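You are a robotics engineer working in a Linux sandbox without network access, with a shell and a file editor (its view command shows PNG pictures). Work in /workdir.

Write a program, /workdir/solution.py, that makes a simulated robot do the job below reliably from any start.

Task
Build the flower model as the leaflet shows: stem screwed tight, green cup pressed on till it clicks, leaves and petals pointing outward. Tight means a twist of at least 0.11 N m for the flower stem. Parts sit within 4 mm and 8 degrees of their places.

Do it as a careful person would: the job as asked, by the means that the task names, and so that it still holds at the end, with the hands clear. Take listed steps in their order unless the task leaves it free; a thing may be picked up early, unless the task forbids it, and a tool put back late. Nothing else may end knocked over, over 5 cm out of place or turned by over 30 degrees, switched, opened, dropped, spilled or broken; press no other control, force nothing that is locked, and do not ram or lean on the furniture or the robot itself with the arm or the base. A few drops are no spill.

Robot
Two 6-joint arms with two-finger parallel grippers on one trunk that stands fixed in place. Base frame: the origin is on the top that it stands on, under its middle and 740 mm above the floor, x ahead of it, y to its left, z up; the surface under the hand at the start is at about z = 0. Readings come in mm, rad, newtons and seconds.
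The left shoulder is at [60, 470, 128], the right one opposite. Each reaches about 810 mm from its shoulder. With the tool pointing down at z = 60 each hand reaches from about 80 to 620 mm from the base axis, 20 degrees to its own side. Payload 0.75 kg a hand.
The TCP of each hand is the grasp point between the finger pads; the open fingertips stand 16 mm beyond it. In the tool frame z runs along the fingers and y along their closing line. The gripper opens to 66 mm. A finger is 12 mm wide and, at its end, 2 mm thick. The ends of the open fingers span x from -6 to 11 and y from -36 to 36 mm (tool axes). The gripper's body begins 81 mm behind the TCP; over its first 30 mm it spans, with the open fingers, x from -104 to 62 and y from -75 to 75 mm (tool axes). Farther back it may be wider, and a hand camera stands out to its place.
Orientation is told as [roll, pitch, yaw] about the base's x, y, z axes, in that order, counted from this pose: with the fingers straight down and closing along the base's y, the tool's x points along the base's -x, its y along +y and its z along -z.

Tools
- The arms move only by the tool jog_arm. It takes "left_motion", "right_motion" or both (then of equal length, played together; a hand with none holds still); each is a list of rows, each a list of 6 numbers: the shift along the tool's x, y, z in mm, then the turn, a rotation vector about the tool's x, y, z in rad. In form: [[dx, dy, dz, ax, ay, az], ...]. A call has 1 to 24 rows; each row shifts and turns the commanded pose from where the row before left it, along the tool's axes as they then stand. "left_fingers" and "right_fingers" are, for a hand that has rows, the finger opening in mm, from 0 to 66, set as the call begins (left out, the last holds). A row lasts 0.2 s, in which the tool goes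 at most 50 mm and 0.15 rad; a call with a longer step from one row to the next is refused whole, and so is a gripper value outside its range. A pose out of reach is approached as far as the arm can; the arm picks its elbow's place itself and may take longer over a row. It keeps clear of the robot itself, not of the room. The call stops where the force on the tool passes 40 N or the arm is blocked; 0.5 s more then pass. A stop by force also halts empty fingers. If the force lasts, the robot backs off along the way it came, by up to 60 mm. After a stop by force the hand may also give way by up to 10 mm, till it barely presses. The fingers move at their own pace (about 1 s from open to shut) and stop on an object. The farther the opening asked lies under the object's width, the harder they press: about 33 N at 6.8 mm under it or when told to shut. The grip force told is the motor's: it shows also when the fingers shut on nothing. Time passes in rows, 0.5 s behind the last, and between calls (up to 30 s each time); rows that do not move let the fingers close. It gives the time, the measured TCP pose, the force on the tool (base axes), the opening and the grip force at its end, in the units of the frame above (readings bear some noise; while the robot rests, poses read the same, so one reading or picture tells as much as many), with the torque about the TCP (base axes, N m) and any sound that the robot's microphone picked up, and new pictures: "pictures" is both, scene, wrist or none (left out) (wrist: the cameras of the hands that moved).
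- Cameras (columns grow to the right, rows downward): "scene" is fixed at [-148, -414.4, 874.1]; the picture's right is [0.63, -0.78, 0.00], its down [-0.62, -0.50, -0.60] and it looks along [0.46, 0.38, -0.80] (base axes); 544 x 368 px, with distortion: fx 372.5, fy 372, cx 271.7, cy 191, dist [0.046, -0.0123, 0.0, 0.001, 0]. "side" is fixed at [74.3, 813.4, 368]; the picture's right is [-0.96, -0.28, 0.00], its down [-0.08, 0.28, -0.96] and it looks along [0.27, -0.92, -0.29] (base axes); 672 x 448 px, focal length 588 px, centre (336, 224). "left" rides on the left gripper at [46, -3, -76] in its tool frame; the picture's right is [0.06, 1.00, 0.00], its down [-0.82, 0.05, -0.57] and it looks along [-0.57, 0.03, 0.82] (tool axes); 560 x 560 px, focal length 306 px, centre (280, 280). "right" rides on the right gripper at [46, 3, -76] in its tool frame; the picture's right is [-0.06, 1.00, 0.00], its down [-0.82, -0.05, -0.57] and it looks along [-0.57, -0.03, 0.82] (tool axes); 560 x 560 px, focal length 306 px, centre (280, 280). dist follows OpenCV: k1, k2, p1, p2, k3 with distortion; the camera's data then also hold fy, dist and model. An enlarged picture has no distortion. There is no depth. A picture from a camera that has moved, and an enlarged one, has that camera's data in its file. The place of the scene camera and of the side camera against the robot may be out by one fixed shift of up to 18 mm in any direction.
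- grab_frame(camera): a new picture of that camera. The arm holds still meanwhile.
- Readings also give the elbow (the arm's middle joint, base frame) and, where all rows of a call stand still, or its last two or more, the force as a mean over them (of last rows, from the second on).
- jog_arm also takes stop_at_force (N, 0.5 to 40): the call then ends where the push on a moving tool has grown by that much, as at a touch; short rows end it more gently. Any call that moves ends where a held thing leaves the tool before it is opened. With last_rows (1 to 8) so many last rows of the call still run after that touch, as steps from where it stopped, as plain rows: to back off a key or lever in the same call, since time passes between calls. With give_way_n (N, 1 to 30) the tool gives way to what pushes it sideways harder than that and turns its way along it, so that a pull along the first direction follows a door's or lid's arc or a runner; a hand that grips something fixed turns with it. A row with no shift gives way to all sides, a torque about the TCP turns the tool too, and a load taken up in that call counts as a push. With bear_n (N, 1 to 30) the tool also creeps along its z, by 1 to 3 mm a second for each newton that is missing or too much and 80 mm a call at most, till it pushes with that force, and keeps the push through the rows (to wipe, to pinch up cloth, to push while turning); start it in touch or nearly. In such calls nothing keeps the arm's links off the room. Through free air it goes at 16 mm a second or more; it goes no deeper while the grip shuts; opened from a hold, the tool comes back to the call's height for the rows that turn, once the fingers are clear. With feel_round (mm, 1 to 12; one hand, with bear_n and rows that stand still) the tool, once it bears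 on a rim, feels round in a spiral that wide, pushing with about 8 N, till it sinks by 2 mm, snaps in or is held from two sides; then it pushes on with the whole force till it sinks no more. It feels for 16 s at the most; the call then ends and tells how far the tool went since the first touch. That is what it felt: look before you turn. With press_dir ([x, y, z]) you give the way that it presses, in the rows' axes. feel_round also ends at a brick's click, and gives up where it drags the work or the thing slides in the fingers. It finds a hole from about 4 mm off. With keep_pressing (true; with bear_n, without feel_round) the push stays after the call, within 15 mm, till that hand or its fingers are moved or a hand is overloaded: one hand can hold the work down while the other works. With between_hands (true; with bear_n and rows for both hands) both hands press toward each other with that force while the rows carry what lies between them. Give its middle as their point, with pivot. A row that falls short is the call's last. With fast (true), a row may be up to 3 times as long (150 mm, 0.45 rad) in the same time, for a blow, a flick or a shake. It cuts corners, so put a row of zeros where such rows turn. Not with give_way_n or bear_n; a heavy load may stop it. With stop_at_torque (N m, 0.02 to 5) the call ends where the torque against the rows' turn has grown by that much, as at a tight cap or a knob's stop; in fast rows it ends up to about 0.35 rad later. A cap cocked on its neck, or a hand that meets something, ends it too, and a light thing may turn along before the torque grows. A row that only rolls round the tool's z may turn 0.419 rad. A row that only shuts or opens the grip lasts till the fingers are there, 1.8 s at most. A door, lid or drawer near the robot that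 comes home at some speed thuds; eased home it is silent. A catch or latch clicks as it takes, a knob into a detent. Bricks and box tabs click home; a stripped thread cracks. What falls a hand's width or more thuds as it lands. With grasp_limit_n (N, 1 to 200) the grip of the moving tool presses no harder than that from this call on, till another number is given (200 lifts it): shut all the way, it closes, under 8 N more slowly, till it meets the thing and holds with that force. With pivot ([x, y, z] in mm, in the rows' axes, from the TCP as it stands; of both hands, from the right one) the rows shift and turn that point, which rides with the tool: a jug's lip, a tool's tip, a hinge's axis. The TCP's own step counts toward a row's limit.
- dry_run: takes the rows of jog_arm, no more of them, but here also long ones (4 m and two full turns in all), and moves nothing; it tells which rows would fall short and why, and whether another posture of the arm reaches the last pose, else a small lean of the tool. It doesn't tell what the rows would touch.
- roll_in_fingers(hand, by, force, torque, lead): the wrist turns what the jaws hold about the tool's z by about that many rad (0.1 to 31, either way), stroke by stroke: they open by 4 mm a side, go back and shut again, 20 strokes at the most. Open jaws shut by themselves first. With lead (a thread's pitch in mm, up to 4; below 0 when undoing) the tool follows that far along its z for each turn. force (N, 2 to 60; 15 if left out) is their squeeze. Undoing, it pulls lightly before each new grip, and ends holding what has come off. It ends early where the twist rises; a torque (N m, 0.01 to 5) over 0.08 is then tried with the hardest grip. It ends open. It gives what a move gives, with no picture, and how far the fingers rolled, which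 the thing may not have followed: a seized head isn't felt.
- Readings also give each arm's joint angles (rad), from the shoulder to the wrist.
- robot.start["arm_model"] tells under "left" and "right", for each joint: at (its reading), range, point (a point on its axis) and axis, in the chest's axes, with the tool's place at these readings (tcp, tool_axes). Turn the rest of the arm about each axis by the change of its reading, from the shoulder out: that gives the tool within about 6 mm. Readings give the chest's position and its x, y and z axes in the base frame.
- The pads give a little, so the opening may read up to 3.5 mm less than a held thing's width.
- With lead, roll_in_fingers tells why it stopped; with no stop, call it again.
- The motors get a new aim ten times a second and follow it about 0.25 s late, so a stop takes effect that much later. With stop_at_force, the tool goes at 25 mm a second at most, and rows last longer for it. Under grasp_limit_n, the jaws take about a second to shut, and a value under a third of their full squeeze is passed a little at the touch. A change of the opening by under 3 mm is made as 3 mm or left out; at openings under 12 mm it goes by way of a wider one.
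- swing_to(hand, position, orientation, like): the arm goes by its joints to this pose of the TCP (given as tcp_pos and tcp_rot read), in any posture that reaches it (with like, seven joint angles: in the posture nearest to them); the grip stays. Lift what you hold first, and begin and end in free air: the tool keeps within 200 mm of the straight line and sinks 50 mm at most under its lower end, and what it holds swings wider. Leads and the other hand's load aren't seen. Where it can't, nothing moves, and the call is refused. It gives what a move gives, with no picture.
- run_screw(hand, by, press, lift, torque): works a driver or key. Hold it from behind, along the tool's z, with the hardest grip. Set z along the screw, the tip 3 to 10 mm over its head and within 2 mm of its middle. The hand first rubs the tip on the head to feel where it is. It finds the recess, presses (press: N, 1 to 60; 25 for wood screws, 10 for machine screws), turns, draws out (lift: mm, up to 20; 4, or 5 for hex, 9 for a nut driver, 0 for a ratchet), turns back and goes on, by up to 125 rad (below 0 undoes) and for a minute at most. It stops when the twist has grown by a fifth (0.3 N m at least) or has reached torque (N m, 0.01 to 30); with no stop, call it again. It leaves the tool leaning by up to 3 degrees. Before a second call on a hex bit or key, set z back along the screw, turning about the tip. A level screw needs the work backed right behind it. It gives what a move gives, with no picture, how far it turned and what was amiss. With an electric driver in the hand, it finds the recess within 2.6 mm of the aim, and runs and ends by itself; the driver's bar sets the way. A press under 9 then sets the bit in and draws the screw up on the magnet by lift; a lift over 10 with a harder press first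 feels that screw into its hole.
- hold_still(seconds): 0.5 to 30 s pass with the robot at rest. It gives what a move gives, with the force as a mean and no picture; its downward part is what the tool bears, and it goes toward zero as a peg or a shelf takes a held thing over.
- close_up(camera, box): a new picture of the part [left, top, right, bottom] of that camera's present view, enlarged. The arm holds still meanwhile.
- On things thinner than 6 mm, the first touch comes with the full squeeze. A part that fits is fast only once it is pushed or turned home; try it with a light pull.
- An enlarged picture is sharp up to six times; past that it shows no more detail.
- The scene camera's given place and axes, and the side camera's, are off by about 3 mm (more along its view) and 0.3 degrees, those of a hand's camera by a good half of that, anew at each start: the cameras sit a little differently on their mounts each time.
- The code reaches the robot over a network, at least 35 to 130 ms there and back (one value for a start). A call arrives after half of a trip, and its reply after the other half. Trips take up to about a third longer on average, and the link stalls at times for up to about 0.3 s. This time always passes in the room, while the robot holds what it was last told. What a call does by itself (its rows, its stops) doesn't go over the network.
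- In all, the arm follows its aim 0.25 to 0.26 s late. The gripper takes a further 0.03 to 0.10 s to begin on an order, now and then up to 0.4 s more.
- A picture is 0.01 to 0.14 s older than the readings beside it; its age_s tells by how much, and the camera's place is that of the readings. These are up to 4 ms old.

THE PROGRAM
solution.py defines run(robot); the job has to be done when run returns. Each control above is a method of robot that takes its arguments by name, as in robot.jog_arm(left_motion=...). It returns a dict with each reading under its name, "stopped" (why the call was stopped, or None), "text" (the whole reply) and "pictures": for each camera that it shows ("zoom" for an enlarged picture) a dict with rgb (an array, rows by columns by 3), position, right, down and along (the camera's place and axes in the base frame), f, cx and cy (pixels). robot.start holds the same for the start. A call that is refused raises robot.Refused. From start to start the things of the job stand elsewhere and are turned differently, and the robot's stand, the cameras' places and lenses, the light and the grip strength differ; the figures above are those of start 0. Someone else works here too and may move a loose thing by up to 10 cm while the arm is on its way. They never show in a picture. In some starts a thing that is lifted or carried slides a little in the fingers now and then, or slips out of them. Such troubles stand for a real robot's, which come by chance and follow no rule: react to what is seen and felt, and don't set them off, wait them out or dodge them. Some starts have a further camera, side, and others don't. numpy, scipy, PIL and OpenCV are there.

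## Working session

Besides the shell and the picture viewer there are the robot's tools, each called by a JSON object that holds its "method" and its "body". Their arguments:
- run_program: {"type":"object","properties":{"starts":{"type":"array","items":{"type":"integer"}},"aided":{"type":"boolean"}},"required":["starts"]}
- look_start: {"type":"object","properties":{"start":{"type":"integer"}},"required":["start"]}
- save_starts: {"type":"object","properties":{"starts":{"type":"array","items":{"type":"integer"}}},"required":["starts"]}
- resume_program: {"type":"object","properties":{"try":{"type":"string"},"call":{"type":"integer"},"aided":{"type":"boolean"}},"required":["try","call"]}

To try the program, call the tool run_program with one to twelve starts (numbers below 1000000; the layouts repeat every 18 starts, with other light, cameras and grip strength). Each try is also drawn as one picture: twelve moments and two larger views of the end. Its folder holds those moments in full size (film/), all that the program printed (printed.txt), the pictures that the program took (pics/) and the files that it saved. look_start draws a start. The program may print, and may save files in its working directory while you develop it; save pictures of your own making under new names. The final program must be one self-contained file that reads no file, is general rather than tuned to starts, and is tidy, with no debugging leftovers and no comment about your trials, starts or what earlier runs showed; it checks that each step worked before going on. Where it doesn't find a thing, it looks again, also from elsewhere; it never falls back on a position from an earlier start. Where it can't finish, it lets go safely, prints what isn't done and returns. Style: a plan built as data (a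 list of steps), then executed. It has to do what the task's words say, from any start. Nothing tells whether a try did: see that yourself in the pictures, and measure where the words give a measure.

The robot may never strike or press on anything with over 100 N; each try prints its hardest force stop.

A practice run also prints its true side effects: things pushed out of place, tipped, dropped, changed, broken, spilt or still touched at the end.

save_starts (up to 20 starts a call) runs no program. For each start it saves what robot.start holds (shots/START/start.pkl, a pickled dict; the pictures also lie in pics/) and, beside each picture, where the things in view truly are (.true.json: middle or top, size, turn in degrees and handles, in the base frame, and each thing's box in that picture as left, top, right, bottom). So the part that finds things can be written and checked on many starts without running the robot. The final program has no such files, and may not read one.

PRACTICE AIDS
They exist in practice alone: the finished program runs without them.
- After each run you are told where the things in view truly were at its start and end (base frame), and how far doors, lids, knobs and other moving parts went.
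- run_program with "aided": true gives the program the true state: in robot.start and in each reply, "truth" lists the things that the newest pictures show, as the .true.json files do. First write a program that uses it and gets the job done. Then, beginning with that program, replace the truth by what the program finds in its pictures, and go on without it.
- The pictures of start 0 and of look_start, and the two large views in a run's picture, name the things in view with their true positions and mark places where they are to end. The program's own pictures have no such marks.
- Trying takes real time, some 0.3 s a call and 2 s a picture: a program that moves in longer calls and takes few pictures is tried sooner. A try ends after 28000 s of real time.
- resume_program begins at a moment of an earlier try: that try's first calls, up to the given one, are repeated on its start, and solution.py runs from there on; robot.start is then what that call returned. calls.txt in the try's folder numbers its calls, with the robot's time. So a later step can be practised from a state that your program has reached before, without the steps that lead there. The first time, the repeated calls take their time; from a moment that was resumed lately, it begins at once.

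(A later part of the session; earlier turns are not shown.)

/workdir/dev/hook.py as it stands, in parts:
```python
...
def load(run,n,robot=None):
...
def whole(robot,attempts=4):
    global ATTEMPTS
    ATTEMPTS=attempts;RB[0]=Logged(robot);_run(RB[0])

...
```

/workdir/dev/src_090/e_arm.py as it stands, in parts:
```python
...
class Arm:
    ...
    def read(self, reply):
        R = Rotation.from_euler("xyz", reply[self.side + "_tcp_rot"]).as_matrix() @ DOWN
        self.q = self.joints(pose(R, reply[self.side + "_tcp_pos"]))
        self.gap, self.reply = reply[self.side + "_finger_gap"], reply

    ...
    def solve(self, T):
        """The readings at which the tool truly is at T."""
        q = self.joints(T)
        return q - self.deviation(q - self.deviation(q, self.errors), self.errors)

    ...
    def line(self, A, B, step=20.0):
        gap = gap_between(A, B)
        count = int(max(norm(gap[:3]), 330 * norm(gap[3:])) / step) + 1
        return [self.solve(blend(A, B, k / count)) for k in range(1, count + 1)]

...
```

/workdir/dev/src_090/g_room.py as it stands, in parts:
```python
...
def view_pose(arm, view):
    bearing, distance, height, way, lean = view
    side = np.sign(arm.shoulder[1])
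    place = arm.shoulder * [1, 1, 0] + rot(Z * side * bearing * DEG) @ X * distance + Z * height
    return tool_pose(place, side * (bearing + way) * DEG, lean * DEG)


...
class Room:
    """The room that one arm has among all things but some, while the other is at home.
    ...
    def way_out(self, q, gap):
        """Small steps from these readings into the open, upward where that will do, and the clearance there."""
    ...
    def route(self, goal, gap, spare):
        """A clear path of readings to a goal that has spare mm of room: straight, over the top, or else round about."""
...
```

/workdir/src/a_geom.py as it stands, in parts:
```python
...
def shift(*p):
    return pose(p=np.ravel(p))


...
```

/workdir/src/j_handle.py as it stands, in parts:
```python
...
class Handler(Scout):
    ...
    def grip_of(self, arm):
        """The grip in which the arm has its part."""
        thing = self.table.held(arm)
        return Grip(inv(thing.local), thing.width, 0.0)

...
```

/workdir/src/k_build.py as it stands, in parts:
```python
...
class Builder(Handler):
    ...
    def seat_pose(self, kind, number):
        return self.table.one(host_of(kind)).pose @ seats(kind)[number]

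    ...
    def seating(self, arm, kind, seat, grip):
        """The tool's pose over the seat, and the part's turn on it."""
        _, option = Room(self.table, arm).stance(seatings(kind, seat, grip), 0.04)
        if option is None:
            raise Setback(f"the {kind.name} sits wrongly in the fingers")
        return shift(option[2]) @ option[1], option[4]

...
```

View /workdir/runs/091_start157/o0577_cup.jpg

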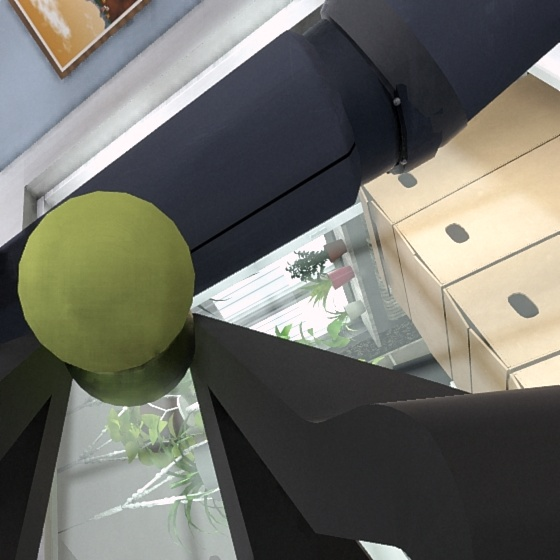

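View /workdir/runs/091_start157/o0570_pistil.jpg

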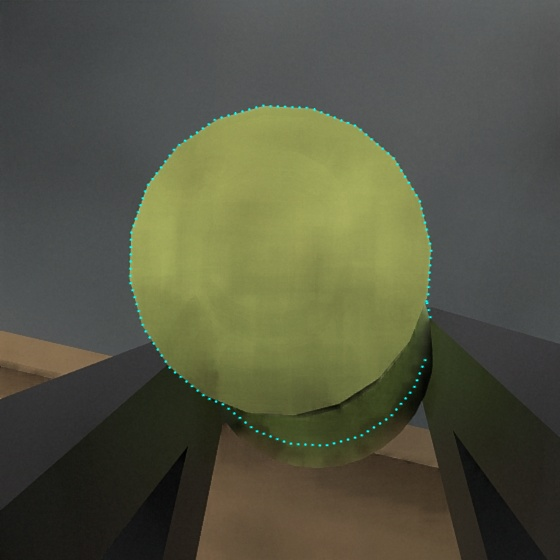

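```bash
cd /workdir; grep -nE '^(56[6-9]|57[0-9]|58[0-6]|60[0-9]|61[0-2]) ' runs/091_start157/calls.log | cut -c1-330; sed -n 1,268p src/e_arm.py
```

```text
566:566 t=780.9 jog_arm {'right_motion': 1} pos [183.1, -64.0, 39.7] F [-0.4, 2.1, 2.3] M [-0.18, -0.02, -0.11] gap 45.8 0.0 | 
567:567 t=781.8 jog_arm {'right_motion': 1} pos [183.5, -63.3, 40.7] F [0.0, 8.7, -3.3] M [-0.02, 0.06, -0.01] gap 45.8 0.0 | 
568:568 t=783.0 jog_arm {'right_motion': 1, 'grasp_limit_n': 200, 'right_fingers': 0.0} pos [184.5, -63.7, 41.3] F [1.4, 9.0, 1.0] M [-0.09, 0.03, -0.11] gap 24.0 32.8 | 
569:569 t=784.4 jog_arm {'right_motion': 4} pos [184.4, -64.1, 60.3] F [0.8, -0.5, -5.6] M [0.16, 0.0, 0.11] gap 24.0 32.8 | 
570:570 t=None close_up {'camera': 'right', 'box': [155, 87, 370, 302]} 
571:571 t=793.2 jog_arm {'right_motion': 24} pos [-89.3, -59.4, 135.6] F [3.5, -5.7, -0.6] M [-0.07, -0.13, -0.07] gap 24.0 33.3 | 
572:572 t=798.7 jog_arm {'right_motion': 24} pos [-289.5, -55.3, 350.1] F [-1.4, 1.0, -4.2] M [-0.1, -0.13, -0.08] gap 24.0 32.8 | 
573:573 t=801.9 jog_arm {'right_motion': 24} pos [-183.4, -23.3, 532.5] F [-0.8, -0.3, -4.2] M [-0.1, -0.09, -0.1] gap 24.0 33.5 | right hand out of reach, approached as far as the arm can: row 13 (row 13: the arm would meet the robot's body; short by 12.0 mm and 0.052 rad)
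574:574 t=804.5 jog_arm {'right_motion': 24} pos [-160.3, -40.6, 627.2] F [0.2, -3.6, 0.3] M [-0.06, -0.05, -0.05] gap 24.0 33.4 | right hand out of reach, approached as far as the arm can: row 10 (row 10: the arm would meet the robot's body; short by 13.0 mm and 0.07 rad)
575:575 t=805.3 jog_arm {'right_motion': 24} pos [-160.3, -40.5, 627.1] F [0.3, -4.4, -0.1] M [0.02, 0.0, -0.04] gap 24.0 33.1 | right hand out of reach, approached as far as the arm can: row 1 (row 1: the arm would meet the robot's body; short by 15.0 mm and 0.087 rad)
576:576 t=806.3 jog_arm {'right_motion': 9} pos [-166.7, -37.0, 629.8] F [7.5, -12.4, -8.5] M [-0.21, 0.0, -0.07] gap 24.0 32.7 | right hand out of reach, approached as far as the arm can: row 2 (row 2: the arm would meet the robot's body; short by 11.0 mm and 0.087 rad) | the head leant on something, up to 20 N
577:577 t=None close_up {'camera': 'right', 'box': [193, 0, 560, 367]} 
578:578 t=807.4 jog_arm {'right_motion': 24} pos [-166.8, -36.7, 629.9] F [6.8, -11.4, -9.3] M [-0.17, 0.02, -0.09] gap 24.0 32.7 | right hand out of reach, approached as far as the arm can: row 1 (row 1: the arm would meet the robot's body; short by 14.0 mm and 0.087 rad) | the head leant on something, up to 7 N
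579:579 t=808.2 jog_arm {'right_motion': 19} pos [-166.9, -36.7, 630.0] F [5.8, -11.8, -8.5] M [-0.15, -0.03, -0.05] gap 24.0 32.3 | right hand out of reach, approached as far as the arm can: row 1 (row 1: the arm would meet the robot's body; short by 16.0 mm and 0.07 rad) | the head leant on something, up to 7 N
580:580 t=None close_up {'camera': 'right', 'box': [193, 0, 560, 367]} 
581:581 t=809.2 jog_arm {'right_motion': 24} pos [-168.1, -36.6, 631.2] F [6.9, -10.0, -11.8] M [0.08, 0.1, 0.07] gap 24.0 32.9 | right hand out of reach, approached as far as the arm can: row 1 (row 1: the arm would meet the robot's body; short by 16.0 mm and 0.035 rad) | the head leant on something, up to 9 N
582:582 t=810.0 jog_arm {'right_motion': 24} pos [-168.1, -36.6, 631.2] F [5.7, -10.9, -10.7] M [0.1, 0.08, 0.04] gap 24.0 32.8 | right hand out of reach, approached as far as the arm can: row 1 (row 1: the arm would meet the robot's body; short by 16.0 mm and 0.035 rad) | the head leant on something, up to 6 N
583:583 t=810.8 jog_arm {'right_motion': 12} pos [-168.1, -36.5, 631.2] F [6.4, -10.7, -10.4] M [0.07, 0.05, 0.02] gap 24.0 32.6 | right hand out of reach, approached as far as the arm can: row 1 (row 1: the arm would meet the robot's body; short by 12.0 mm and 0.017 rad) | the head leant on something, up to 6 N
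584:584 t=813.4 jog_arm {'left_motion': 10} pos [186.1, 213.6, 320.9] F [1.9, -3.2, 4.2] M [0.17, 0.1, 0.0] gap 32.2 0.1 | the head leant on something, up to 6 N
585:585 t=None grab_frame {'camera': 'left'} 
586:586 t=None close_up {'camera': 'left', 'box': [183, 32, 379, 228]} 
600:600 t=None close_up {'camera': 'left', 'box': [181, 34, 375, 228]} 
601:601 t=839.8 jog_arm {'left_motion': 10} pos [358.3, 491.9, 333.8] F [-5.3, -0.8, -5.4] M [-0.06, -0.22, -0.01] gap 32.2 0.1 | the head leant on something, up to 6 N
602:602 t=844.7 jog_arm {'right_motion': 24} pos [-372.2, -188.0, 732.5] F [3.6, 0.7, -1.2] M [0.15, 0.13, 0.06] gap 24.0 33.1 | right hand out of reach, approached as far as the arm can: row 19 (row 19: the arm is stretched; short by 16.0 mm and 0.035 rad) | the head leant on something, up to 12 N
603:603 t=845.5 jog_arm {'right_motion': 24} pos [-378.5, -174.9, 720.4] F [-10.2, 0.6, 4.0] M [-0.14, -0.12, -0.04] gap 24.0 32.9 | right hand out of reach, approached as far as the arm can: row 1 (row 1: the arm is stretched; short by 10.0 mm and 0.017 rad)
604:604 t=846.5 jog_arm {'right_motion': 24} pos [-363.5, -164.3, 725.3] F [2.0, -0.6, -0.7] M [0.09, -0.01, -0.03] gap 24.0 33.0 | right hand out of reach, approached as far as the arm can: row 2 (row 2: the arm is stretched; short by 19.0 mm and 0.017 rad)
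605:605 t=847.3 jog_arm {'right_motion': 3} pos [-370.3, -162.6, 718.1] F [4.6, -2.2, -4.3] M [0.17, 0.13, -0.03] gap 24.0 33.0 | right hand out of reach, approached as far as the arm can: row 1 (row 1: the arm is stretched; short by 8.0 mm and 0.017 rad)
606:606 t=None close_up {'camera': 'right', 'box': [155, 87, 370, 302]} 
607:607 t=851.4 jog_arm {'right_motion': 24} pos [-202.3, -39.1, 685.7] F [0.4, -3.4, -2.2] M [0.12, 0.09, -0.06] gap 24.0 33.1 | right hand out of reach, approached as far as the arm can: row 14 (row 14: the arm would meet the robot's body; short by 9.0 mm and 0.017 rad)
608:608 t=852.2 jog_arm {'right_motion': 24} pos [-202.7, -38.8, 685.3] F [0.0, -3.1, -2.4] M [0.11, 0.04, -0.08] gap 24.0 32.5 | right hand out of reach, approached as far as the arm can: row 1 (row 1: the arm would meet the robot's body; short by 18.0 mm and 0.035 rad)
609:609 t=853.0 jog_arm {'right_motion': 20} pos [-202.7, -38.7, 685.2] F [0.2, -2.7, -1.5] M [0.11, 0.03, -0.06] gap 24.0 33.1 | right hand out of reach, approached as far as the arm can: row 1 (row 1: the arm would meet the robot's body; short by 18.0 mm and 0.017 rad)
610:610 t=860.1 jog_arm {'right_motion': 24} pos [-200.3, -263.4, 691.6] F [-0.7, -0.5, 2.8] M [-0.12, -0.09, 0.01] gap 24.0 33.0 | the right upper arm leant on something, up to 47 N | hardest press of base, trunk or arm so far: 46 N | stops so far: 1 | stopped in row 24 (right hand): the arm was blocked (upper arm on something 
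611:611 t=865.6 jog_arm {'right_motion': 24} pos [-20.3, -101.1, 754.2] F [0.3, 1.7, 4.0] M [-0.07, -0.17, 0.1] gap 24.0 33.4 | the right upper arm leant on something, up to 5 N | hardest press of base, trunk or arm so far: 46 N | stops so far: 1
612:612 t=871.0 jog_arm {'right_motion': 24} pos [357.5, -176.2, 600.5] F [0.2, 2.1, 4.4] M [-0.03, -0.14, 0.06] gap 24.0 32.9 | hardest press of base, trunk or arm so far: 46 N | stops so far: 1


# ----------------------------------------------------------------------------
# Arms. Joints: waist, shoulder, elbow, forearm roll, wrist pitch, wrist roll.
# ----------------------------------------------------------------------------
LOWEST = np.array([-2.9, -1.5, 0.38, -2.6, 0.25, -2.9])
HIGHEST = np.array([2.9, 1.38, 2.8, 2.6, 2.15, 2.9])
STIFFNESS = np.array([300, 300, 300, 30, 30, 10]) * 1000.0


def about_y(angle):
    c, s = math.cos(angle), math.sin(angle)
    return np.array([[c, 0, s], [0, 1, 0], [-s, 0, c]])


def about_z(angle):
    c, s = math.cos(angle), math.sin(angle)
    return np.array([[c, -s, 0], [s, c, 0], [0, 0, 1]])


def loads(q):
    """Rough gravity moments on shoulder, elbow and wrist."""
    return np.array([math.sin(q[1]) + 0.83 * math.sin(q[1] + q[2]), math.sin(q[1] + q[2]),
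                     math.sin(q[1] + q[2] + q[4])])


def lags(q):
    """How far each joint's command has to lead it when it moves down, and when it moves up."""
    shoulder, _, wrist = loads(q)
    return (np.array([-0.18, -1.38 * shoulder, -0.78, -0.21, -0.32 - 0.25 * wrist, -0.22]) * DEG,
            np.array([0.18, 0.35 - 0.52 * shoulder, 0.11, 0.21, 0.16 - 0.25 * wrist, 0.22]) * DEG)


class Arm:
    """Poses are those of the true tool. errors holds what has been learnt about the readings."""

    def __init__(self, robot, side):
        self.robot, self.side = robot, side
        model = robot.start["arm_model"][side]
        points = np.array(model["point"])
        self.shoulder = points[1] + robot.start["chest position"]
        self.links = norm(points[3] - points[1]), norm(points[5] - points[3]), norm(model["tcp"] - points[5])
        self.errors = np.zeros(9)
        self.read(robot.start)
        self.aim = self.q + np.mean(lags(self.q), axis=0)
        eye = robot.start["pictures"][side]
        self.mount = inv(self.frames(self.q)[2]) @ eye_of(eye)
        self.gains, self.push, self.clicked = np.ones(3), 0.0, False

    def read(self, reply):
        R = Rotation.from_euler("xyz", reply[self.side + "_tcp_rot"]).as_matrix() @ DOWN
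        self.q = self.joints(pose(R, reply[self.side + "_tcp_pos"]))
        self.gap, self.reply = reply[self.side + "_finger_gap"], reply

    def frames(self, q):
        """Elbow, wrist and tool for these joint angles."""
        waist = about_z(q[0])
        forearm = waist @ about_y(q[1] + q[2])
        elbow = self.shoulder + self.links[0] * (waist @ about_y(q[1]))[:, 2]
        wrist = elbow + self.links[1] * forearm[:, 2]
        R = forearm @ about_z(q[3]) @ about_y(q[4]) @ about_z(q[5])
        return elbow, wrist, pose(R, wrist + self.links[2] * R[:, 2])

    def joints(self, T):
        upper, fore, hand = self.links
        wrist = T[:3, 3] - hand * T[:3, 2] - self.shoulder
        out, span = math.hypot(*wrist[:2]), norm(wrist)
        bend = math.acos(max(-1, min(1, (span ** 2 - upper ** 2 - fore ** 2) / (2 * upper * fore))))
        lift = math.atan2(out, wrist[2]) - math.atan2(fore * math.sin(bend), upper + fore * math.cos(bend))
        R = (about_z(heading(wrist)) @ about_y(lift + bend)).T @ T[:3, :3]
        return np.array([heading(wrist), lift, bend, math.atan2(R[1, 2], R[0, 2]),
                         math.acos(max(-1, min(1, R[2, 2]))), math.atan2(R[2, 1], -R[2, 0])])

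    def deviation(self, q, errors):
        off = errors[:6].copy()
        off[[1, 2, 4]] += errors[6:] * loads(q)
        return off

    def tool(self, q, errors=None):
        return self.frames(q + self.deviation(q, self.errors if errors is None else errors))[2]

    @property
    def pose(self):
        return self.tool(self.q)

    @property
    def eye(self):
        return self.pose @ self.mount

    def solve(self, T):
        """The readings at which the tool truly is at T."""
        q = self.joints(T)
        return q - self.deviation(q - self.deviation(q, self.errors), self.errors)

    def room(self, q):
        """How far (rad) these joint angles keep from their limits."""
        return min(np.min(q - LOWEST), np.min(HIGHEST - q))

    def call(self, control, **arguments):
        reply = getattr(self.robot, control)(**arguments)
        self.read(reply)
        self.clicked |= any(sound in str(reply.get("heard")) for sound in ("snap", "click"))
        return reply

    def rows(self, aims, pace):
        """Pairs of a joint command and the row that leads to it. pace is the share of the full speed."""
        rows = []
        for last, aim in zip([self.aim] + aims, aims):
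            pieces, excess = 1, 2
            while excess > 1:
                steps = np.linspace(last, aim, pieces + 1)
                tools = [self.frames(q)[2] for q in steps]
                gaps = [gap_between(A, B) for A, B in zip(tools, tools[1:])]
                excess = max(np.abs(aim - last).max() / pieces / 0.2,
                             *(max(norm(gap[:3]) / 48 / pace, norm(gap[3:]) / 0.145 / pace ** 0.5) for gap in gaps))
                pieces = math.ceil(pieces * excess)
            rows += zip(steps[1:], (gap.tolist() for gap in gaps))
        return rows

    def jog(self, rows, fingers=None, **options):
        if fingers is not None:
            options[self.side + "_fingers"] = float(np.clip(fingers, 0, 66))
        return self.call("jog_arm", **{self.side + "_motion": rows}, **options)

    def bend(self, force, at):
        """How far the joints' commands have to lead for a point of the tool to push with this force."""
        spot = lambda q: put(self.frames(q)[2], at)
        return np.array([spot(self.q + d) - spot(self.q) for d in np.eye(6) * 1e-4]) @ force / 1e-4 / STIFFNESS

    def follow(self, path, fingers=None, free=True, push=0.0, pace=1.0):
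        """Go through these readings, leading each joint by its lag. Tells whether nothing stopped the arm."""
        anchor, aim, way, aims = self.q, self.aim - self.push, np.zeros(6), []
        for k, q in enumerate(path):
            moving = np.abs(q - anchor) > 0.05 * DEG
            way, anchor = np.where(moving, np.sign(q - anchor), way), np.where(moving, q, anchor)
            down, up = lags(q)
            aim = np.where(way == 0, aim, anchor + np.where(way > 0, up, down))
            aims.append(aim + self.push + (push - self.push) * min(1, (k + 1) / min(len(path), 3)))
        rows, self.push = self.rows(aims, pace), push
        for k in range(0, len(rows), 24):
            reply = self.jog([row for _, row in rows[k:k + 24]], fingers)
            self.aim, fingers = rows[k:k + 24][-1][0], None
            if reply["stopped"]:
                self.aim, self.push = self.q, 0.0
                return False
        if free and not np.any(push):
            down, up = lags(self.q)
            likely = np.where(way == 0, np.clip(self.aim, self.q + down, self.q + up),
                              self.q + np.where(way > 0, up, down))
            self.aim = self.aim + 0.7 * (likely - self.aim)
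        return True

    def line(self, A, B, step=20.0):
        gap = gap_between(A, B)
        count = int(max(norm(gap[:3]), 330 * norm(gap[3:])) / step) + 1
        return [self.solve(blend(A, B, k / count)) for k in range(1, count + 1)]

    def move(self, T, step=20.0, **options):
        return self.follow(self.line(self.pose, T, step), **options)

    def settle(self, T, within=1.0, tries=3):
        for _ in range(tries):
            gap = gap_between(self.pose, T)
            if norm(gap[:3]) < within and norm(gap[3:]) < within * 0.8 * DEG:
                break
            self.move(T)

    def bear(self, point, pushes):
        """Push down with a point of the tool by each (pose, force) in turn, and yield after each.
        The point is steered over its place in that pose."""
        aside, drift, level = np.zeros(3), np.zeros(3), math.inf
        for T, force in pushes:
            aside -= 0.4 * drift * [1, 1, 0]
            level = min(level, put(self.pose, point)[2] - 1)
            lower = shift(0, 0, level - put(T, point)[2]) @ T
            if not self.move(lower, 2, free=False, push=self.bend(aside - Z * force, point)):
                return
            drift = put(self.pose, point) - put(T, point)
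            tr("   bear", force, aside.round(1), drift.round(1), self.reply[self.side + "_ft_force"], self.reply.get("heard"))
            yield force

    def twist(self, readings=1):
        """The mean of some readings of the torque about the upright, the last move's first."""
        replies = [self.reply] + [self.jog([[0] * 6]) for _ in range(readings - 1)]
        return np.mean([reply[self.side + "_moment"][2] for reply in replies])

    def fingers(self, gap, **options):
        return self.jog([[0] * 6], gap, **options)

    def picture(self, data):
        screens = [(finger_shape(self.gap), self.pose)]
        return Picture(data, self.eye, self.gains, screens)

    def look(self, points=None, margin=12.0):
        """A picture by the hand's camera; enlarged round these points, if any are given."""
        if points is None:
            return self.picture(self.robot.grab_frame(camera=self.side)["pictures"][self.side])
        lens = self.robot.start["pictures"][self.side]
        size = lens["rgb"].shape[0]
        local = put(inv(self.eye), np.reshape(points, (-1, 3)))
        depth = np.maximum(local[:, 2:], 20)
        uv = np.clip([lens["cx"], lens["cy"]] + lens["f"] * local[:, :2] / depth, 0, size)
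        side = int(np.clip(np.ptp(uv, axis=0).max() + 2 * margin * lens["f"] / np.median(depth), size / 6, size))
        left, top = np.clip((uv.min(0) + uv.max(0) - side) / 2, 0, size - side).astype(int).tolist()
        reply = self.robot.close_up(camera=self.side, box=[left, top, left + side, top + side])
        return self.picture(reply["pictures"]["zoom"])

    def learn_camera(self, data):
        """The grey fingers show the camera's colour cast, and where it sits against them."""
        picture, T = self.picture(data), self.pose
        pixels = picture.rgb[~grown(~picture.cover(picture.screens), 12)]
        low, high = np.percentile(pixels.mean(1), [25, 70])
        grey = pixels[(pixels.mean(1) >= low) & (pixels.mean(1) <= high)].mean(0)
        self.gains = self.gains * np.clip(grey.mean() / grey * [0.985, 0.99, 1.025], 0.8, 1.25)
        picture = Picture(data, self.eye, self.gains)
        found = fit([picture], finger_shape(self.gap), T, 5, belief(T, 1.8, 0.15 * DEG, about=self.mount[:3, 3]))
        if found.score > 0.3:
            self.mount = inv(found.pose) @ self.eye


def eye_of(data):
    U, _, V = np.linalg.svd(np.array([data["right"], data["down"], data["along"]]).T)
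    return pose(U @ V, data["position"])


class Bearings:
    """A Kalman filter over both arms' reading errors and the poses of the base and the cup."""

    def __init__(self, arms):
        self.arms, self.marks = arms, []
        self.spread = np.diag(np.r_[np.tile([1.2] * 6 + [0.5] * 3, 2) * DEG, np.ones(12)] ** 2)

    def block(self, kind):
        return slice(18, 24) if kind is BASE else slice(24, 30)

    def loosen(self, thing, shifts, turns):
        """The thing may have moved by about this much (mm, degrees). The cup rocks about its foot."""
        k, foot = self.block(thing.kind), -Z * (CUP_FOOT - 6) * (thing.kind is CUP)
        self.spread[k, k] += np.linalg.inv(belief(np.eye(4), shifts, np.array(turns) * DEG, about=foot))

    def mark(self, thing, shifts, turns):
        k = self.block(thing.kind)
        self.marks.append(thing)
        self.spread[k], self.spread[:, k] = 0, 0
        self.loosen(thing, shifts, turns)

    def unmark(self, thing):
        self.marks = [mark for mark in self.marks if mark is not thing]

    def sight(self, arm, thing, found):
        seen = inv(arm.eye) @ found.pose
        H, first = np.zeros((6, 30)), 9 * self.arms.index(arm)
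        H[:, self.block(thing.kind)] = np.eye(6)
        for k, nudge in enumerate(np.eye(9) * 1e-4):
            H[:, first + k] = -gap_between(found.pose, arm.tool(arm.q, arm.errors + nudge) @ arm.mount @ seen) / 1e-4
        noise = (np.linalg.inv(found.information)
                 + np.linalg.inv(belief(found.pose, 0.35, 0.12 * DEG, about=(inv(seen))[:3, 3])))
        miss = gap_between(thing.pose, found.pose)
        weight = np.linalg.inv(H @ self.spread @ H.T + noise)
        gain = self.spread @ H.T @ weight
        change = gain @ miss
        self.spread = self.spread - gain @ H @ self.spread
        self.spread = (self.spread + self.spread.T) / 2
        for k, each in enumerate(self.arms):
            each.errors = each.errors + change[9 * k:9 * k + 9]
        for mark in self.marks:
            mark.pose = mark.pose @ step_of(change[self.block(mark.kind)])
        return miss @ weight @ miss
```

```bash
cd /workdir; cat dev/hook.py | head -90; cat dev/t_pass.py | head -30; grep -n "^569 \|^571 " runs/091_start157/calls.log | cut -c1-600; ls runs/091_start157/pics | grep -E '^60[0-9]|^59|^61' | tr '\n' ' '
```

```text
"""dev hooks: trace of fits with overlays, state saving"""
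exec(open('/workdir/dev/env.py').read())
import io
_fit=fit;TR=open('trace.txt','w');RB=[None];LAST=[None]
KN={id(getattr(k,a)):k.name for k in(TRAY,BOARD,BASE,CUP,STEM,LEAF,PETAL,PISTIL,STAMEN) for a in('shape','bare')};KN[id(STALK)]='stalk'
def tr(*a): print(RB[0].n if RB[0] else 0,*a,file=TR,flush=True)
def fit(pictures,shape,T,*a,**k):
    f=_fit(pictures,shape,T,*a,**k);c=sys._getframe(1).f_code.co_name
    if c not in('identify','scan') and RB[0]:
        n=RB[0].n;nm=KN.get(id(shape),'held');key=(n,nm)
        if LAST[0] is None or LAST[0][0]!=key or f.score>LAST[0][1]:
            LAST[0]=(key,f.score);d=gap_between(T,f.pose)
            tr(' fit',c,nm,'%.2f'%f.score,f.seen,f.pose[:3,3].round(1),'tilt %.1f'%(math.acos(min(1,f.pose[2,2]))/DEG),'d',d[:3].round(1),(d[3:]/DEG).round(1))
            if len(pictures)==1: cv2.imwrite(f'o{n:04d}_{nm}.jpg',overlay(pictures[0],[(shape,f.pose)]))
    return f
CL=('Arm','Thing','Table','Bearings','Scout','Builder')
def dump(b,name=None):
    R=RB[0];ids={};out=[]
    def enc(o):
        if isinstance(o,Kind): return ('K',o.name)
        if isinstance(o,Logged): return ('R',)
        if type(o).__name__ in CL:
            if id(o) not in ids:
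                ids[id(o)]=len(out);out.append(None);out[ids[id(o)]]=(type(o).__name__,{k:enc(v) for k,v in o.__dict__.items() if k!='reply'})
            return ('O',ids[id(o)])
        if isinstance(o,list): return ('L',[enc(x) for x in o])
        return ('V',o)
    enc(b);st={**R.start,'pictures':{k:{**v,'rgb':v['rgb']} for k,v in R.start['pictures'].items() if k in('left','right')}}
    if not os.path.exists('start.pkl'): pickle.dump(st,open('start.pkl','wb'))
    pickle.dump((R.n,out),open(f'state{R.n:04d}.pkl','wb'));tr('STATE',name)
EDGES={2:-561,9:-561,1:-557,7:-657,10:-657,17:-609,0:-653,3:-649}
def load(run,n,robot=None):
    st=pickle.load(open(f'/workdir/runs/{run}/start.pkl','rb'));n,out=pickle.load(open(f'/workdir/runs/{run}/state{n:04d}.pkl','rb'))
    R=None
    if robot: R=RB[0]=Logged(robot,st);R.n=n
    objs=[object.__new__(globals()['Builder' if c=='Scout' and 'Builder' in globals() else c]) for c,_ in out]
    KK={k.name:k for k in(TRAY,BOARD,BASE,*PARTS)}
    def dec(e): return KK[e[1]] if e[0]=='K' else R if e[0]=='R' else objs[e[1]] if e[0]=='O' else [dec(x) for x in e[1]] if e[0]=='L' else e[1]
    for o,(c,d) in zip(objs,out): o.__dict__.update({k:dec(v) for k,v in d.items()})
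    for t in objs[0].table.things: t.__dict__.setdefault('fast',t.kind is STEM and t.seat is not None);t.__dict__.setdefault('tries',[]);t.__dict__.setdefault('hints',[]);t.__dict__.setdefault('gripped',put(inv(t.local),PADS)[2]);t.__dict__.setdefault('width',t.kind.grips[0].width if t.kind.grips else 0)
    objs[0].table.__dict__.setdefault('edge',EDGES.get(int(run.split('start')[1])%18,-545))
    if robot:
        for a in objs[0].arms: a.read(robot.start);a.clicked=False
    return objs[0]
MID={'petal':[40,0,13],'leaf':[44,0,20.5],'stamen':[0,0,21],'pistil':[0,0,25],'stem':[0,0,58.5],'cup':[0,0,-11],'base':[0,0,-6]}
def check(b,st):
    th={}
    for f in glob.glob(f'/workdir/shots/{st%18}/pics/*.true.json'):
        for t in json.load(open(f))['things']: th[(t['name'],tuple(t['centre']))]=t
    s=''
    for t in b.table.things:
        k=t.kind
        if k.name not in MID: s+=f' {k.name}{t.pose[:2,3].round()}/{heading(t.pose[:3,0])/DEG:.1f}';continue
        p=put(t.pose,MID[k.name]);c=min((x for x in th.values() if k.name in x['name']),key=lambda x:norm(p-x['centre']))
        s+=f" {k.name[:4]}({','.join('%.0f'%x for x in p-c['centre'])}"+(f" t{math.acos(min(1,t.pose[2,2]))/DEG-c['tilt']:.0f} y{wrap(heading(t.pose[:3,0])/DEG-c['yaw'],360):.0f}" if k in(PETAL,LEAF) else '')+')'
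    return s+' missing '+str([k.name for k in b.missing()])
def startno(): return int(os.getcwd().split('start')[-1])
def guarded(b,f):
    try: f()
    except Exception:
        dump(b,'crash');raise
_run=run
def go_on(robot,run,n,first,last=99,attempts=3):
    global ATTEMPTS
    ATTEMPTS=attempts;b=load(run,n,robot);names=[s.name for s in PLAN];k=[i for i,x in enumerate(names) if first in x][0]
    def f():
        for s in PLAN[k:k+last]:
            if not carry_out(b,s): break
    guarded(b,f);return b
def whole(robot,attempts=4):
    global ATTEMPTS
    ATTEMPTS=attempts;RB[0]=Logged(robot);_run(RB[0])

def tr_examine(picture,thing,arm):
    pickle.dump(dict(rgb=picture.rgb.astype(np.float16),f=picture.f,c=picture.centre,eye=picture.eye,tool=arm.pose,gap=arm.gap,local=thing.local,kind=thing.kind.name,width=thing.width),open(f'ex{RB[0].n:04d}.pkl','wb'))
def fake_move(robot,run,n,first,last,dx,dy,yaw):
    """as go_on, but the base is believed to be elsewhere"""
    global ATTEMPTS
    ATTEMPTS=6;b=load(run,n,robot);base=b.table.one(BASE)
    base.pose=shift(dx,dy,0)@base.pose@turn(Z,yaw*DEG)
    names=[s.name for s in PLAN];k=[i for i,x in enumerate(names) if first in x][0]
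    def f():
        for s in PLAN[k:k+last]:
            if not carry_out(b,s): break
    guarded(b,f)
def drops(robot,names):
    """dev test: a carried part of each of these kinds is let fall once, on its way"""
    todo=list(names);rng=np.random.default_rng(startno());_go=Scout.go
    def go(self,arm,T,fingers=None,spare=-4.0):
        th=self.table.held(arm)
import re,time
exec(open('/workdir/dev/hook.py').read().replace("open('trace.txt','w')","open('/dev/null','w')"))
for run in sys.argv[1:]:
    t=open(f'/workdir/runs/{run}/trace.txt').read();n=int(re.findall(r'(\d+) STATE put in the pistil',t)[-1])
    b=load(run,n);T=b.table;s='';t0=time.time()
    for _ in range(9):
        if len(T.seated(STAMEN))==5: break
        nums=b.seats_left(STAMEN);m=b.pass_on(STAMEN,nums)
        p,k=m or (choose_direct(T,T.loose(STAMEN),STAMEN,b.seat_pose(STAMEN,nums[0])),nums[0])
        if p is None: s+=' NONE';break
        s+=f" {'*' if m else ''}{p.arm.side[0]}:{p.thing.seat if p.thing.seat is not None else ''}>{k}({p.cost:.1f})"
        p.thing.host,p.thing.local,p.thing.seat=T.one(CUP),seats(STAMEN)[k],k
    print(run,int(run.split('start')[1])%18,s,'%.0fs'%(time.time()-t0),flush=True)
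569:569 t=784.4 jog_arm {'right_motion': 4} pos [184.4, -64.1, 60.3] F [0.8, -0.5, -5.6] M [0.16, 0.0, 0.11] gap 24.0 32.8 | 
571:571 t=793.2 jog_arm {'right_motion': 24} pos [-89.3, -59.4, 135.6] F [3.5, -5.7, -0.6] M [-0.07, -0.13, -0.07] gap 24.0 33.3 | 
607_zoom.json 607_zoom.png 611_right.json 611_right.png 612_zoom.json 612_zoom.png 615_zoom.json 615_zoom.png 
```

```bash
cd /workdir; ls runs/091_start157/film | tr '\n' ' '; ls runs/091_start157/pics | sed -n '1,12p' | tr '\n' ' '; ls runs/091_start157/ex05*; cat > dev/t_r157.py <<'E'
exec(open('/workdir/dev/hook.py').read().replace("open('trace.txt','w')","open('/dev/null','w')"))
b=load('091_start157',556);T=b.table;arm=b.arms[1];p=T.one(PISTIL)
ex=pickle.load(open('/workdir/runs/091_start157/ex0570.pkl','rb'))
arm.q=arm.solve(ex['tool']);arm.gap=24.0;p.host=arm;p.local=ex['local'];p.width=ex['width']
b.arms[0].q=b.arms[0].solve(view_pose(b.arms[0],HOME))
tool,spin=b.seating(arm,PISTIL,b.seat_pose(PISTIL,0),b.grip_of(arm))
R=Room(T,arm);goal=arm.solve(tool)
np.set_printoptions(suppress=True,precision=2,linewidth=200)
print('q',arm.q,R.whole(arm.q,24),'goal',goal,R.whole(goal,24),tool[:3,3])
(leave,first),(enter,last)=R.way_out(arm.q,24),R.way_out(goal,24)
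print(first,last,[arm.tool(q)[:3,3] for q in leave],[arm.tool(q)[:3,3] for q in enter])
for height in (0,110,160,210,260,310):
    rise, fall = (np.clip(arm.line(T_, shift(0, 0, max(0, height - T_[2, 3])) @ T_, 40), LOWEST + 0.03, HIGHEST - 0.03) for T_ in (arm.tool(leave[-1]), arm.tool(enter[-1])))
    across = [*rise, *fall[::-1]] if height else []
    P=[leave[-1],*across,enter[-1]]
    print(height,[round(min(R.whole(q,24) for q in np.linspace(a,c,12)),1) for a,c in zip(P,P[1:])])
import time;t=time.time()
path=R.route(np.clip(goal,LOWEST,HIGHEST),24,-4);print(time.time()-t)
for q in path: print(q,arm.tool(q)[:3,3],R.whole(q,24))
E
python3 dev/t_r157.py
```

```text
00_0s.png 01_36s.png 02_91s.png 03_133s.png 04_186s.png 05_260s.png 06_407s.png 07_562s.png 08_695s.png 09_811s.png 10_1020s.png 11_1151s.png 000_left.json 000_left.png 000_right.json 000_right.png 000_scene.json 000_scene.png 000_side.json 000_side.png 005_left.json 005_left.png 006_zoom.json 006_zoom.png runs/091_start157/ex0503.pkl
runs/091_start157/ex0532.pkl
runs/091_start157/ex0537.pkl
runs/091_start157/ex0570.pkl
q [ 1.51  0.44  1.75 -0.7   0.86 -1.53] 18.59055236643787 goal [1.12 0.68 0.76 0.24 1.28 2.61] 10.526162896912957 [269.56  61.45 232.7 ]
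26.590548528958074 26.48203886704039 [array([185.07, -66.24,  58.94]), array([185.07, -66.24,  66.94])] [array([269.56,  61.45, 232.7 ]), array([269.56,  61.45, 240.7 ]), array([269.56,  61.45, 248.7 ])]
0 [np.float64(-15.3)]
110 [np.float64(17.2), np.float64(6.3), np.float64(-12.3), np.float64(26.5)]
160 [np.float64(12.4), np.float64(3.0), np.float64(10.4), np.float64(-9.5), np.float64(26.5)]
210 [np.float64(10.0), np.float64(2.7), np.float64(8.0), np.float64(5.1), np.float64(-2.5), np.float64(26.5)]
260 [np.float64(8.6), np.float64(2.4), np.float64(7.5), np.float64(2.8), np.float64(3.1), np.float64(2.1), np.float64(26.5)]
310 [np.float64(10.5), np.float64(3.0), np.float64(9.0), np.float64(5.4), np.float64(2.6), np.float64(10.6), np.float64(31.1), np.float64(-3.2), np.float64(-0.3), np.float64(26.5)]
2.8150508403778076
[ 1.51  0.43  1.74 -0.69  0.88 -1.55] [185.07 -66.24  66.94] 26.590548528958074
[ 1.7   0.29  2.01 -0.64  0.95 -1.37] [ 115.88 -152.05   46.31] 13.230907019085663
[ 2.54  0.32  1.35 -0.58  0.82 -2.06] [-320.85 -109.37  256.31] 76.83218959374778
[ 1.82 -0.05  0.7  -0.28  0.4  -0.55] [   0.33 -138.06  774.07] 25.069680164076317
[1.12 0.69 0.68 0.23 1.34 2.63] [269.56  61.45 248.7 ] 26.48203886704039
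[1.12 0.68 0.72 0.23 1.31 2.62] [269.56  61.45 240.7 ] 18.515711938597565
[1.12 0.68 0.76 0.24 1.28 2.61] [269.56  61.45 232.7 ] 10.526162896912957
```

View /workdir/runs/091_start157/film.png

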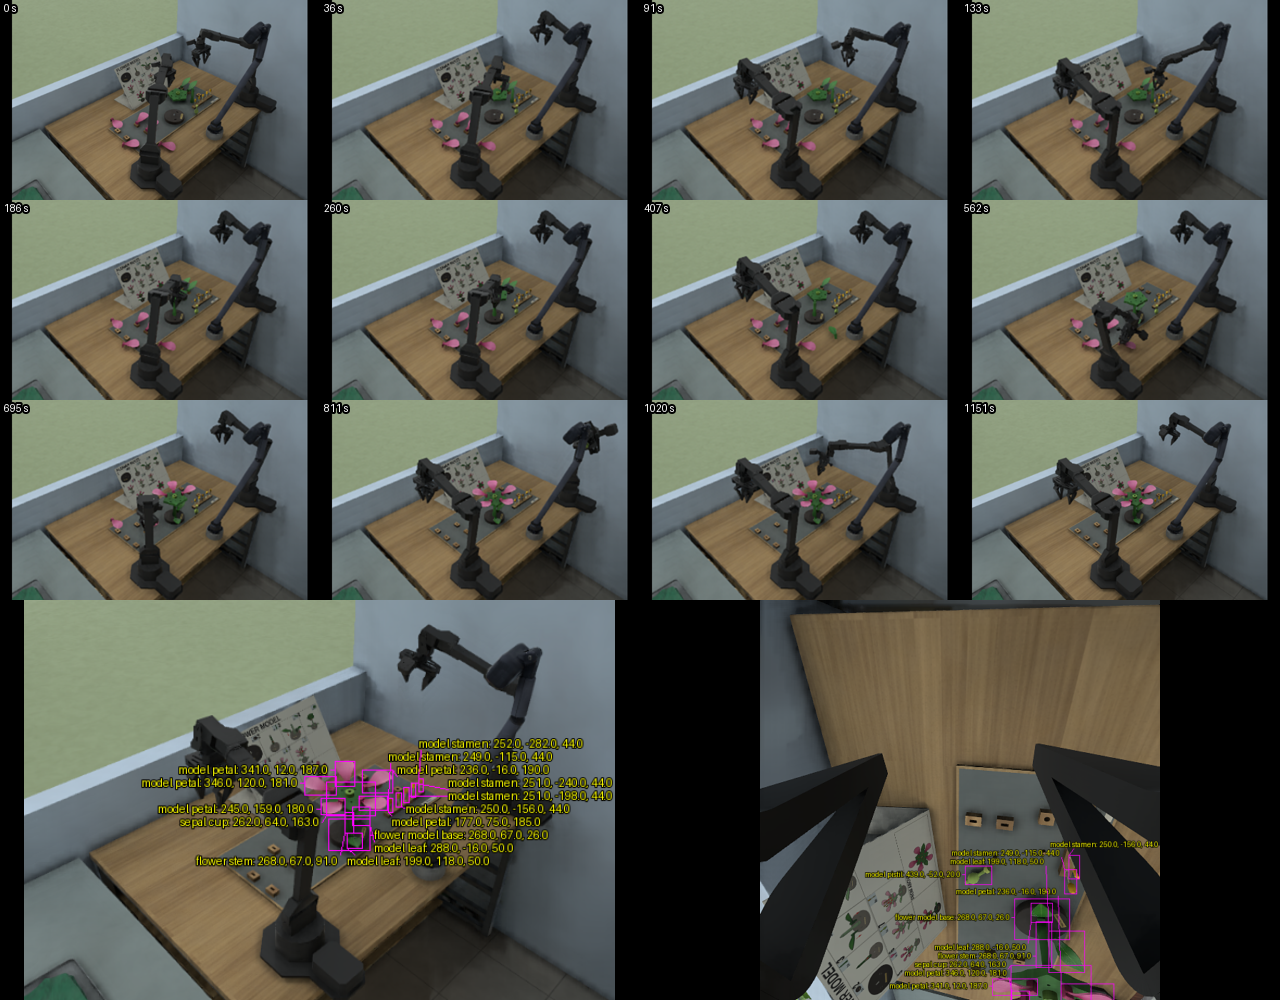

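```bash
cd /workdir; for f in runs/08[1-9]_*/calls.log runs/09*_*/calls.log; do n=$(grep -c "out of reach" $f); m=$(grep -c "leant" $f); x=$(grep -oE "pos \[[-0-9.]+" $f | cut -c6- | sort -n | head -1); z=$(grep -oE "pos \[[-0-9., ]+" $f | awk -F, '{print $3}' | sort -n | tail -1); echo "$(dirname $f | cut -c6-) oor=$n leant=$m minx=$x maxz=$z"; done | awk '{split($2,a,"=");split($3,b,"=");split($4,c,"=");split($5,d,"="); if (a[2]>0||b[2]>0||c[2]<60||$6>440) print}'; ls -d runs/08[1-9]_*/calls.log runs/09*_*/calls.log | wc -l
```

```text
081_start108 oor=10 leant=0 minx=59.8 maxz= 360.9
084_start114 oor=0 leant=0 minx=21.2 maxz= 414.4
084_start115 oor=0 leant=0 minx=19.4 maxz= 363.5
084_start116 oor=0 leant=0 minx=67.3 maxz= 479.5
084_start124 oor=0 leant=0 minx=80.2 maxz= 560.5
084_start126 oor=10 leant=0 minx=63.8 maxz= 568.8
085_start131 oor=0 leant=0 minx=79.3 maxz= 515.8
085_start132 oor=0 leant=0 minx=21.1 maxz= 409.3
085_start133 oor=0 leant=0 minx=51.4 maxz= 570.4
085_start134 oor=0 leant=0 minx=68.4 maxz= 458.0
085_start135 oor=0 leant=0 minx=67.1 maxz= 459.9
085_start136 oor=0 leant=0 minx=49.6 maxz= 504.3
085_start138 oor=0 leant=0 minx=77.2 maxz= 446.7
085_start139 oor=0 leant=0 minx=62.8 maxz= 500.2
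091_start150 oor=0 leant=0 minx=20.1 maxz= 404.0
091_start153 oor=0 leant=0 minx=84.1 maxz= 455.4
091_start154 oor=0 leant=0 minx=63.0 maxz= 475.9
091_start157 oor=77 leant=23 minx=-378.5 maxz= 754.2
091_start158 oor=0 leant=0 minx=56.2 maxz= 366.8
091_start159 oor=0 leant=0 minx=73.9 maxz= 555.3
091_start162 oor=0 leant=0 minx=81.1 maxz= 523.2
40
```

View /workdir/start0/pics/000_side.png

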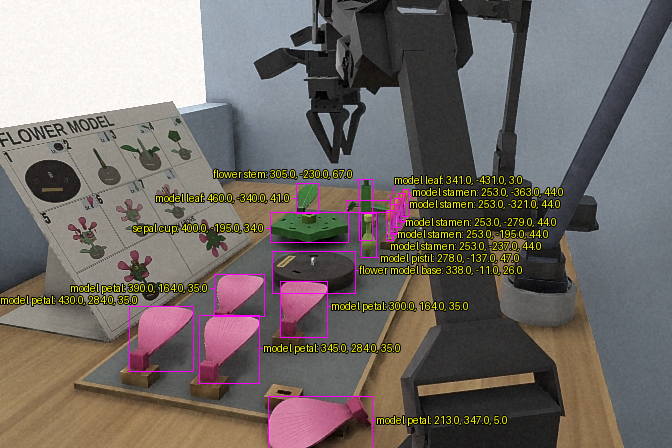

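```bash
cd /workdir; grep "out of reach" runs/081_start108/calls.log runs/084_start126/calls.log | cut -c1-300; grep -n "SETBACK" runs/091_start15[3489]/trace.txt
```

```text
runs/081_start108/calls.log:421 t=609.0 jog_arm {'left_motion': 4} pos [188.0, 343.6, 34.2] F [1.7, 0.3, 3.2] M [-0.01, 0.2, -0.12] gap 32.3 0.1 | left hand out of reach, approached as far as the arm can: row 3 (row 3: the arm would meet the robot's body; short by 3.0 mm and 0.0 rad)
runs/081_start108/calls.log:422 t=609.8 jog_arm {'left_motion': 1} pos [187.9, 343.5, 34.1] F [1.3, 0.4, 2.9] M [0.04, 0.21, -0.13] gap 32.3 0.1 | left hand out of reach, approached as far as the arm can: row 1 (row 1: the arm would meet the robot's body; short by 5.0 mm and 0.0 rad)
runs/081_start108/calls.log:423 t=610.6 jog_arm {'left_motion': 1} pos [187.7, 343.5, 34.0] F [0.9, 0.7, 3.1] M [-0.01, 0.18, -0.14] gap 32.3 0.1 | left hand out of reach, approached as far as the arm can: row 1 (row 1: the arm would meet the robot's body; short by 5.0 mm and 0.0 rad)
runs/081_start108/calls.log:424 t=611.5 jog_arm {'left_motion': 1} pos [187.6, 343.5, 34.0] F [0.5, -0.6, 4.3] M [0.02, 0.14, -0.13] gap 32.3 0.0 | left hand out of reach, approached as far as the arm can: row 1 (row 1: the arm would meet the robot's body; short by 5.0 mm and 0.0 rad)
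runs/081_start108/calls.log:425 t=612.3 jog_arm {'left_motion': 1} pos [187.5, 343.5, 33.9] F [0.5, 1.1, 3.4] M [0.03, 0.17, -0.12] gap 32.3 0.0 | left hand out of reach, approached as far as the arm can: row 1 (row 1: the arm would meet the robot's body; short by 5.0 mm and 0.0 rad)
runs/081_start108/calls.log:525 t=748.8 jog_arm {'left_motion': 4} pos [184.6, 340.8, 35.0] F [0.3, 0.9, 4.1] M [0.05, 0.18, -0.13] gap 32.3 0.1 | left hand out of reach, approached as far as the arm can: row 4 (row 4: the arm would meet the robot's body; short by 4.0 mm and 0.0 rad)
runs/081_start108/calls.log:526 t=749.6 jog_arm {'left_motion': 1} pos [184.4, 340.7, 34.9] F [0.7, 2.0, 4.0] M [0.1, 0.21, -0.11] gap 32.3 0.0 | left hand out of reach, approached as far as the arm can: row 1 (row 1: the arm would meet the robot's body; short by 4.0 mm and 0.0 rad)
runs/081_start108/calls.log:527 t=750.4 jog_arm {'left_motion': 1} pos [184.2, 340.7, 34.8] F [0.6, -0.1, 3.7] M [0.04, 0.16, -0.12] gap 32.3 0.3 | left hand out of reach, approached as far as the arm can: row 1 (row 1: the arm would meet the robot's body; short by 4.0 mm and 0.0 rad)
runs/081_start108/calls.log:528 t=751.2 jog_arm {'left_motion': 1} pos [184.1, 340.7, 34.7] F [-0.4, 1.6, 3.1] M [0.08, 0.11, -0.15] gap 32.3 0.1 | left hand out of reach, approached as far as the arm can: row 1 (row 1: the arm would meet the robot's body; short by 4.0 mm and 0.0 rad)
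runs/081_start108/calls.log:529 t=752.0 jog_arm {'left_motion': 1} pos [184.0, 340.6, 34.6] F [-0.2, 0.8, 2.9] M [0.05, 0.15, -0.11] gap 32.3 0.0 | left hand out of reach, approached as far as the arm can: row 1 (row 1: the arm would meet the robot's body; short by 3.0 mm and 0.0 rad)
runs/084_start126/calls.log:428 t=624.5 jog_arm {'left_motion': 4} pos [188.6, 343.4, 34.2] F [1.4, 1.4, 3.5] M [-0.03, 0.17, -0.18] gap 32.1 0.1 | left hand out of reach, approached as far as the arm can: row 4 (row 4: the arm would meet the robot's body; short by 4.0 mm and 0.0 rad)
runs/084_start126/calls.log:429 t=625.3 jog_arm {'left_motion': 1} pos [188.5, 343.4, 34.1] F [1.9, 0.7, 3.0] M [-0.03, 0.2, -0.12] gap 32.1 0.1 | left hand out of reach, approached as far as the arm can: row 1 (row 1: the arm would meet the robot's body; short by 5.0 mm and 0.0 rad)
runs/084_start126/calls.log:430 t=626.1 jog_arm {'left_motion': 1} pos [188.4, 343.5, 34.1] F [1.6, 0.9, 3.2] M [-0.01, 0.16, -0.15] gap 32.1 0.1 | left hand out of reach, approached as far as the arm can: row 1 (row 1: the arm would meet the robot's body; short by 6.0 mm and 0.0 rad)
runs/084_start126/calls.log:431 t=626.9 jog_arm {'left_motion': 1} pos [188.3, 343.5, 34.0] F [-0.1, 0.7, 1.8] M [-0.02, 0.15, -0.15] gap 32.1 0.1 | left hand out of reach, approached as far as the arm can: row 1 (row 1: the arm would meet the robot's body; short by 5.0 mm and 0.0 rad)
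runs/084_start126/calls.log:432 t=627.7 jog_arm {'left_motion': 1} pos [188.1, 343.5, 34.0] F [0.5, 1.0, 3.6] M [-0.04, 0.14, -0.1] gap 32.1 0.1 | left hand out of reach, approached as far as the arm can: row 1 (row 1: the arm would meet the robot's body; short by 5.0 mm and 0.0 rad)
runs/084_start126/calls.log:527 t=765.3 jog_arm {'left_motion': 4} pos [184.7, 341.1, 35.3] F [0.5, 0.3, 4.5] M [0.06, 0.17, -0.13] gap 32.2 0.1 | left hand out of reach, approached as far as the arm can: row 4 (row 4: the arm would meet the robot's body; short by 5.0 mm and 0.0 rad)
runs/084_start126/calls.log:528 t=766.2 jog_arm {'left_motion': 1} pos [184.5, 341.0, 35.2] F [-0.4, 1.8, 3.5] M [0.04, 0.16, -0.12] gap 32.2 0.1 | left hand out of reach, approached as far as the arm can: row 1 (row 1: the arm would meet the robot's body; short by 4.0 mm and 0.017 rad)
runs/084_start126/calls.log:529 t=767.0 jog_arm {'left_motion': 1} pos [184.4, 341.0, 35.1] F [1.0, 0.4, 2.8] M [0.07, 0.17, -0.12] gap 32.2 0.0 | left hand out of reach, approached as far as the arm can: row 1 (row 1: the arm would meet the robot's body; short by 4.0 mm and 0.0 rad)
runs/084_start126/calls.log:530 t=767.8 jog_arm {'left_motion': 1} pos [184.3, 341.0, 35.1] F [0.6, 0.2, 2.8] M [0.12, 0.17, -0.1] gap 32.2 0.1 | left hand out of reach, approached as far as the arm can: row 1 (row 1: the arm would meet the robot's body; short by 3.0 mm and 0.0 rad)
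runs/084_start126/calls.log:531 t=768.6 jog_arm {'left_motion': 1} pos [184.2, 341.0, 35.0] F [1.4, 0.8, 3.4] M [0.03, 0.18, -0.1] gap 32.2 0.1 | left hand out of reach, approached as far as the arm can: row 1 (row 1: the arm would meet the robot's body; short by 4.0 mm and 0.0 rad)
runs/091_start153/trace.txt:395:626 SETBACK the stamen is not in its seat
runs/091_start153/trace.txt:489:762 SETBACK the stamen is not where it was
runs/091_start154/trace.txt:277:442 SETBACK something is in the left hand's way
runs/091_start158/trace.txt:114:153 SETBACK the stem does not find its hole
runs/091_start158/trace.txt:155:208 SETBACK the stem does not find its hole
runs/091_start158/trace.txt:166:233 SETBACK the fingers do not get round the stem
runs/091_start159/trace.txt:279:488 SETBACK the fingers missed the petal
```

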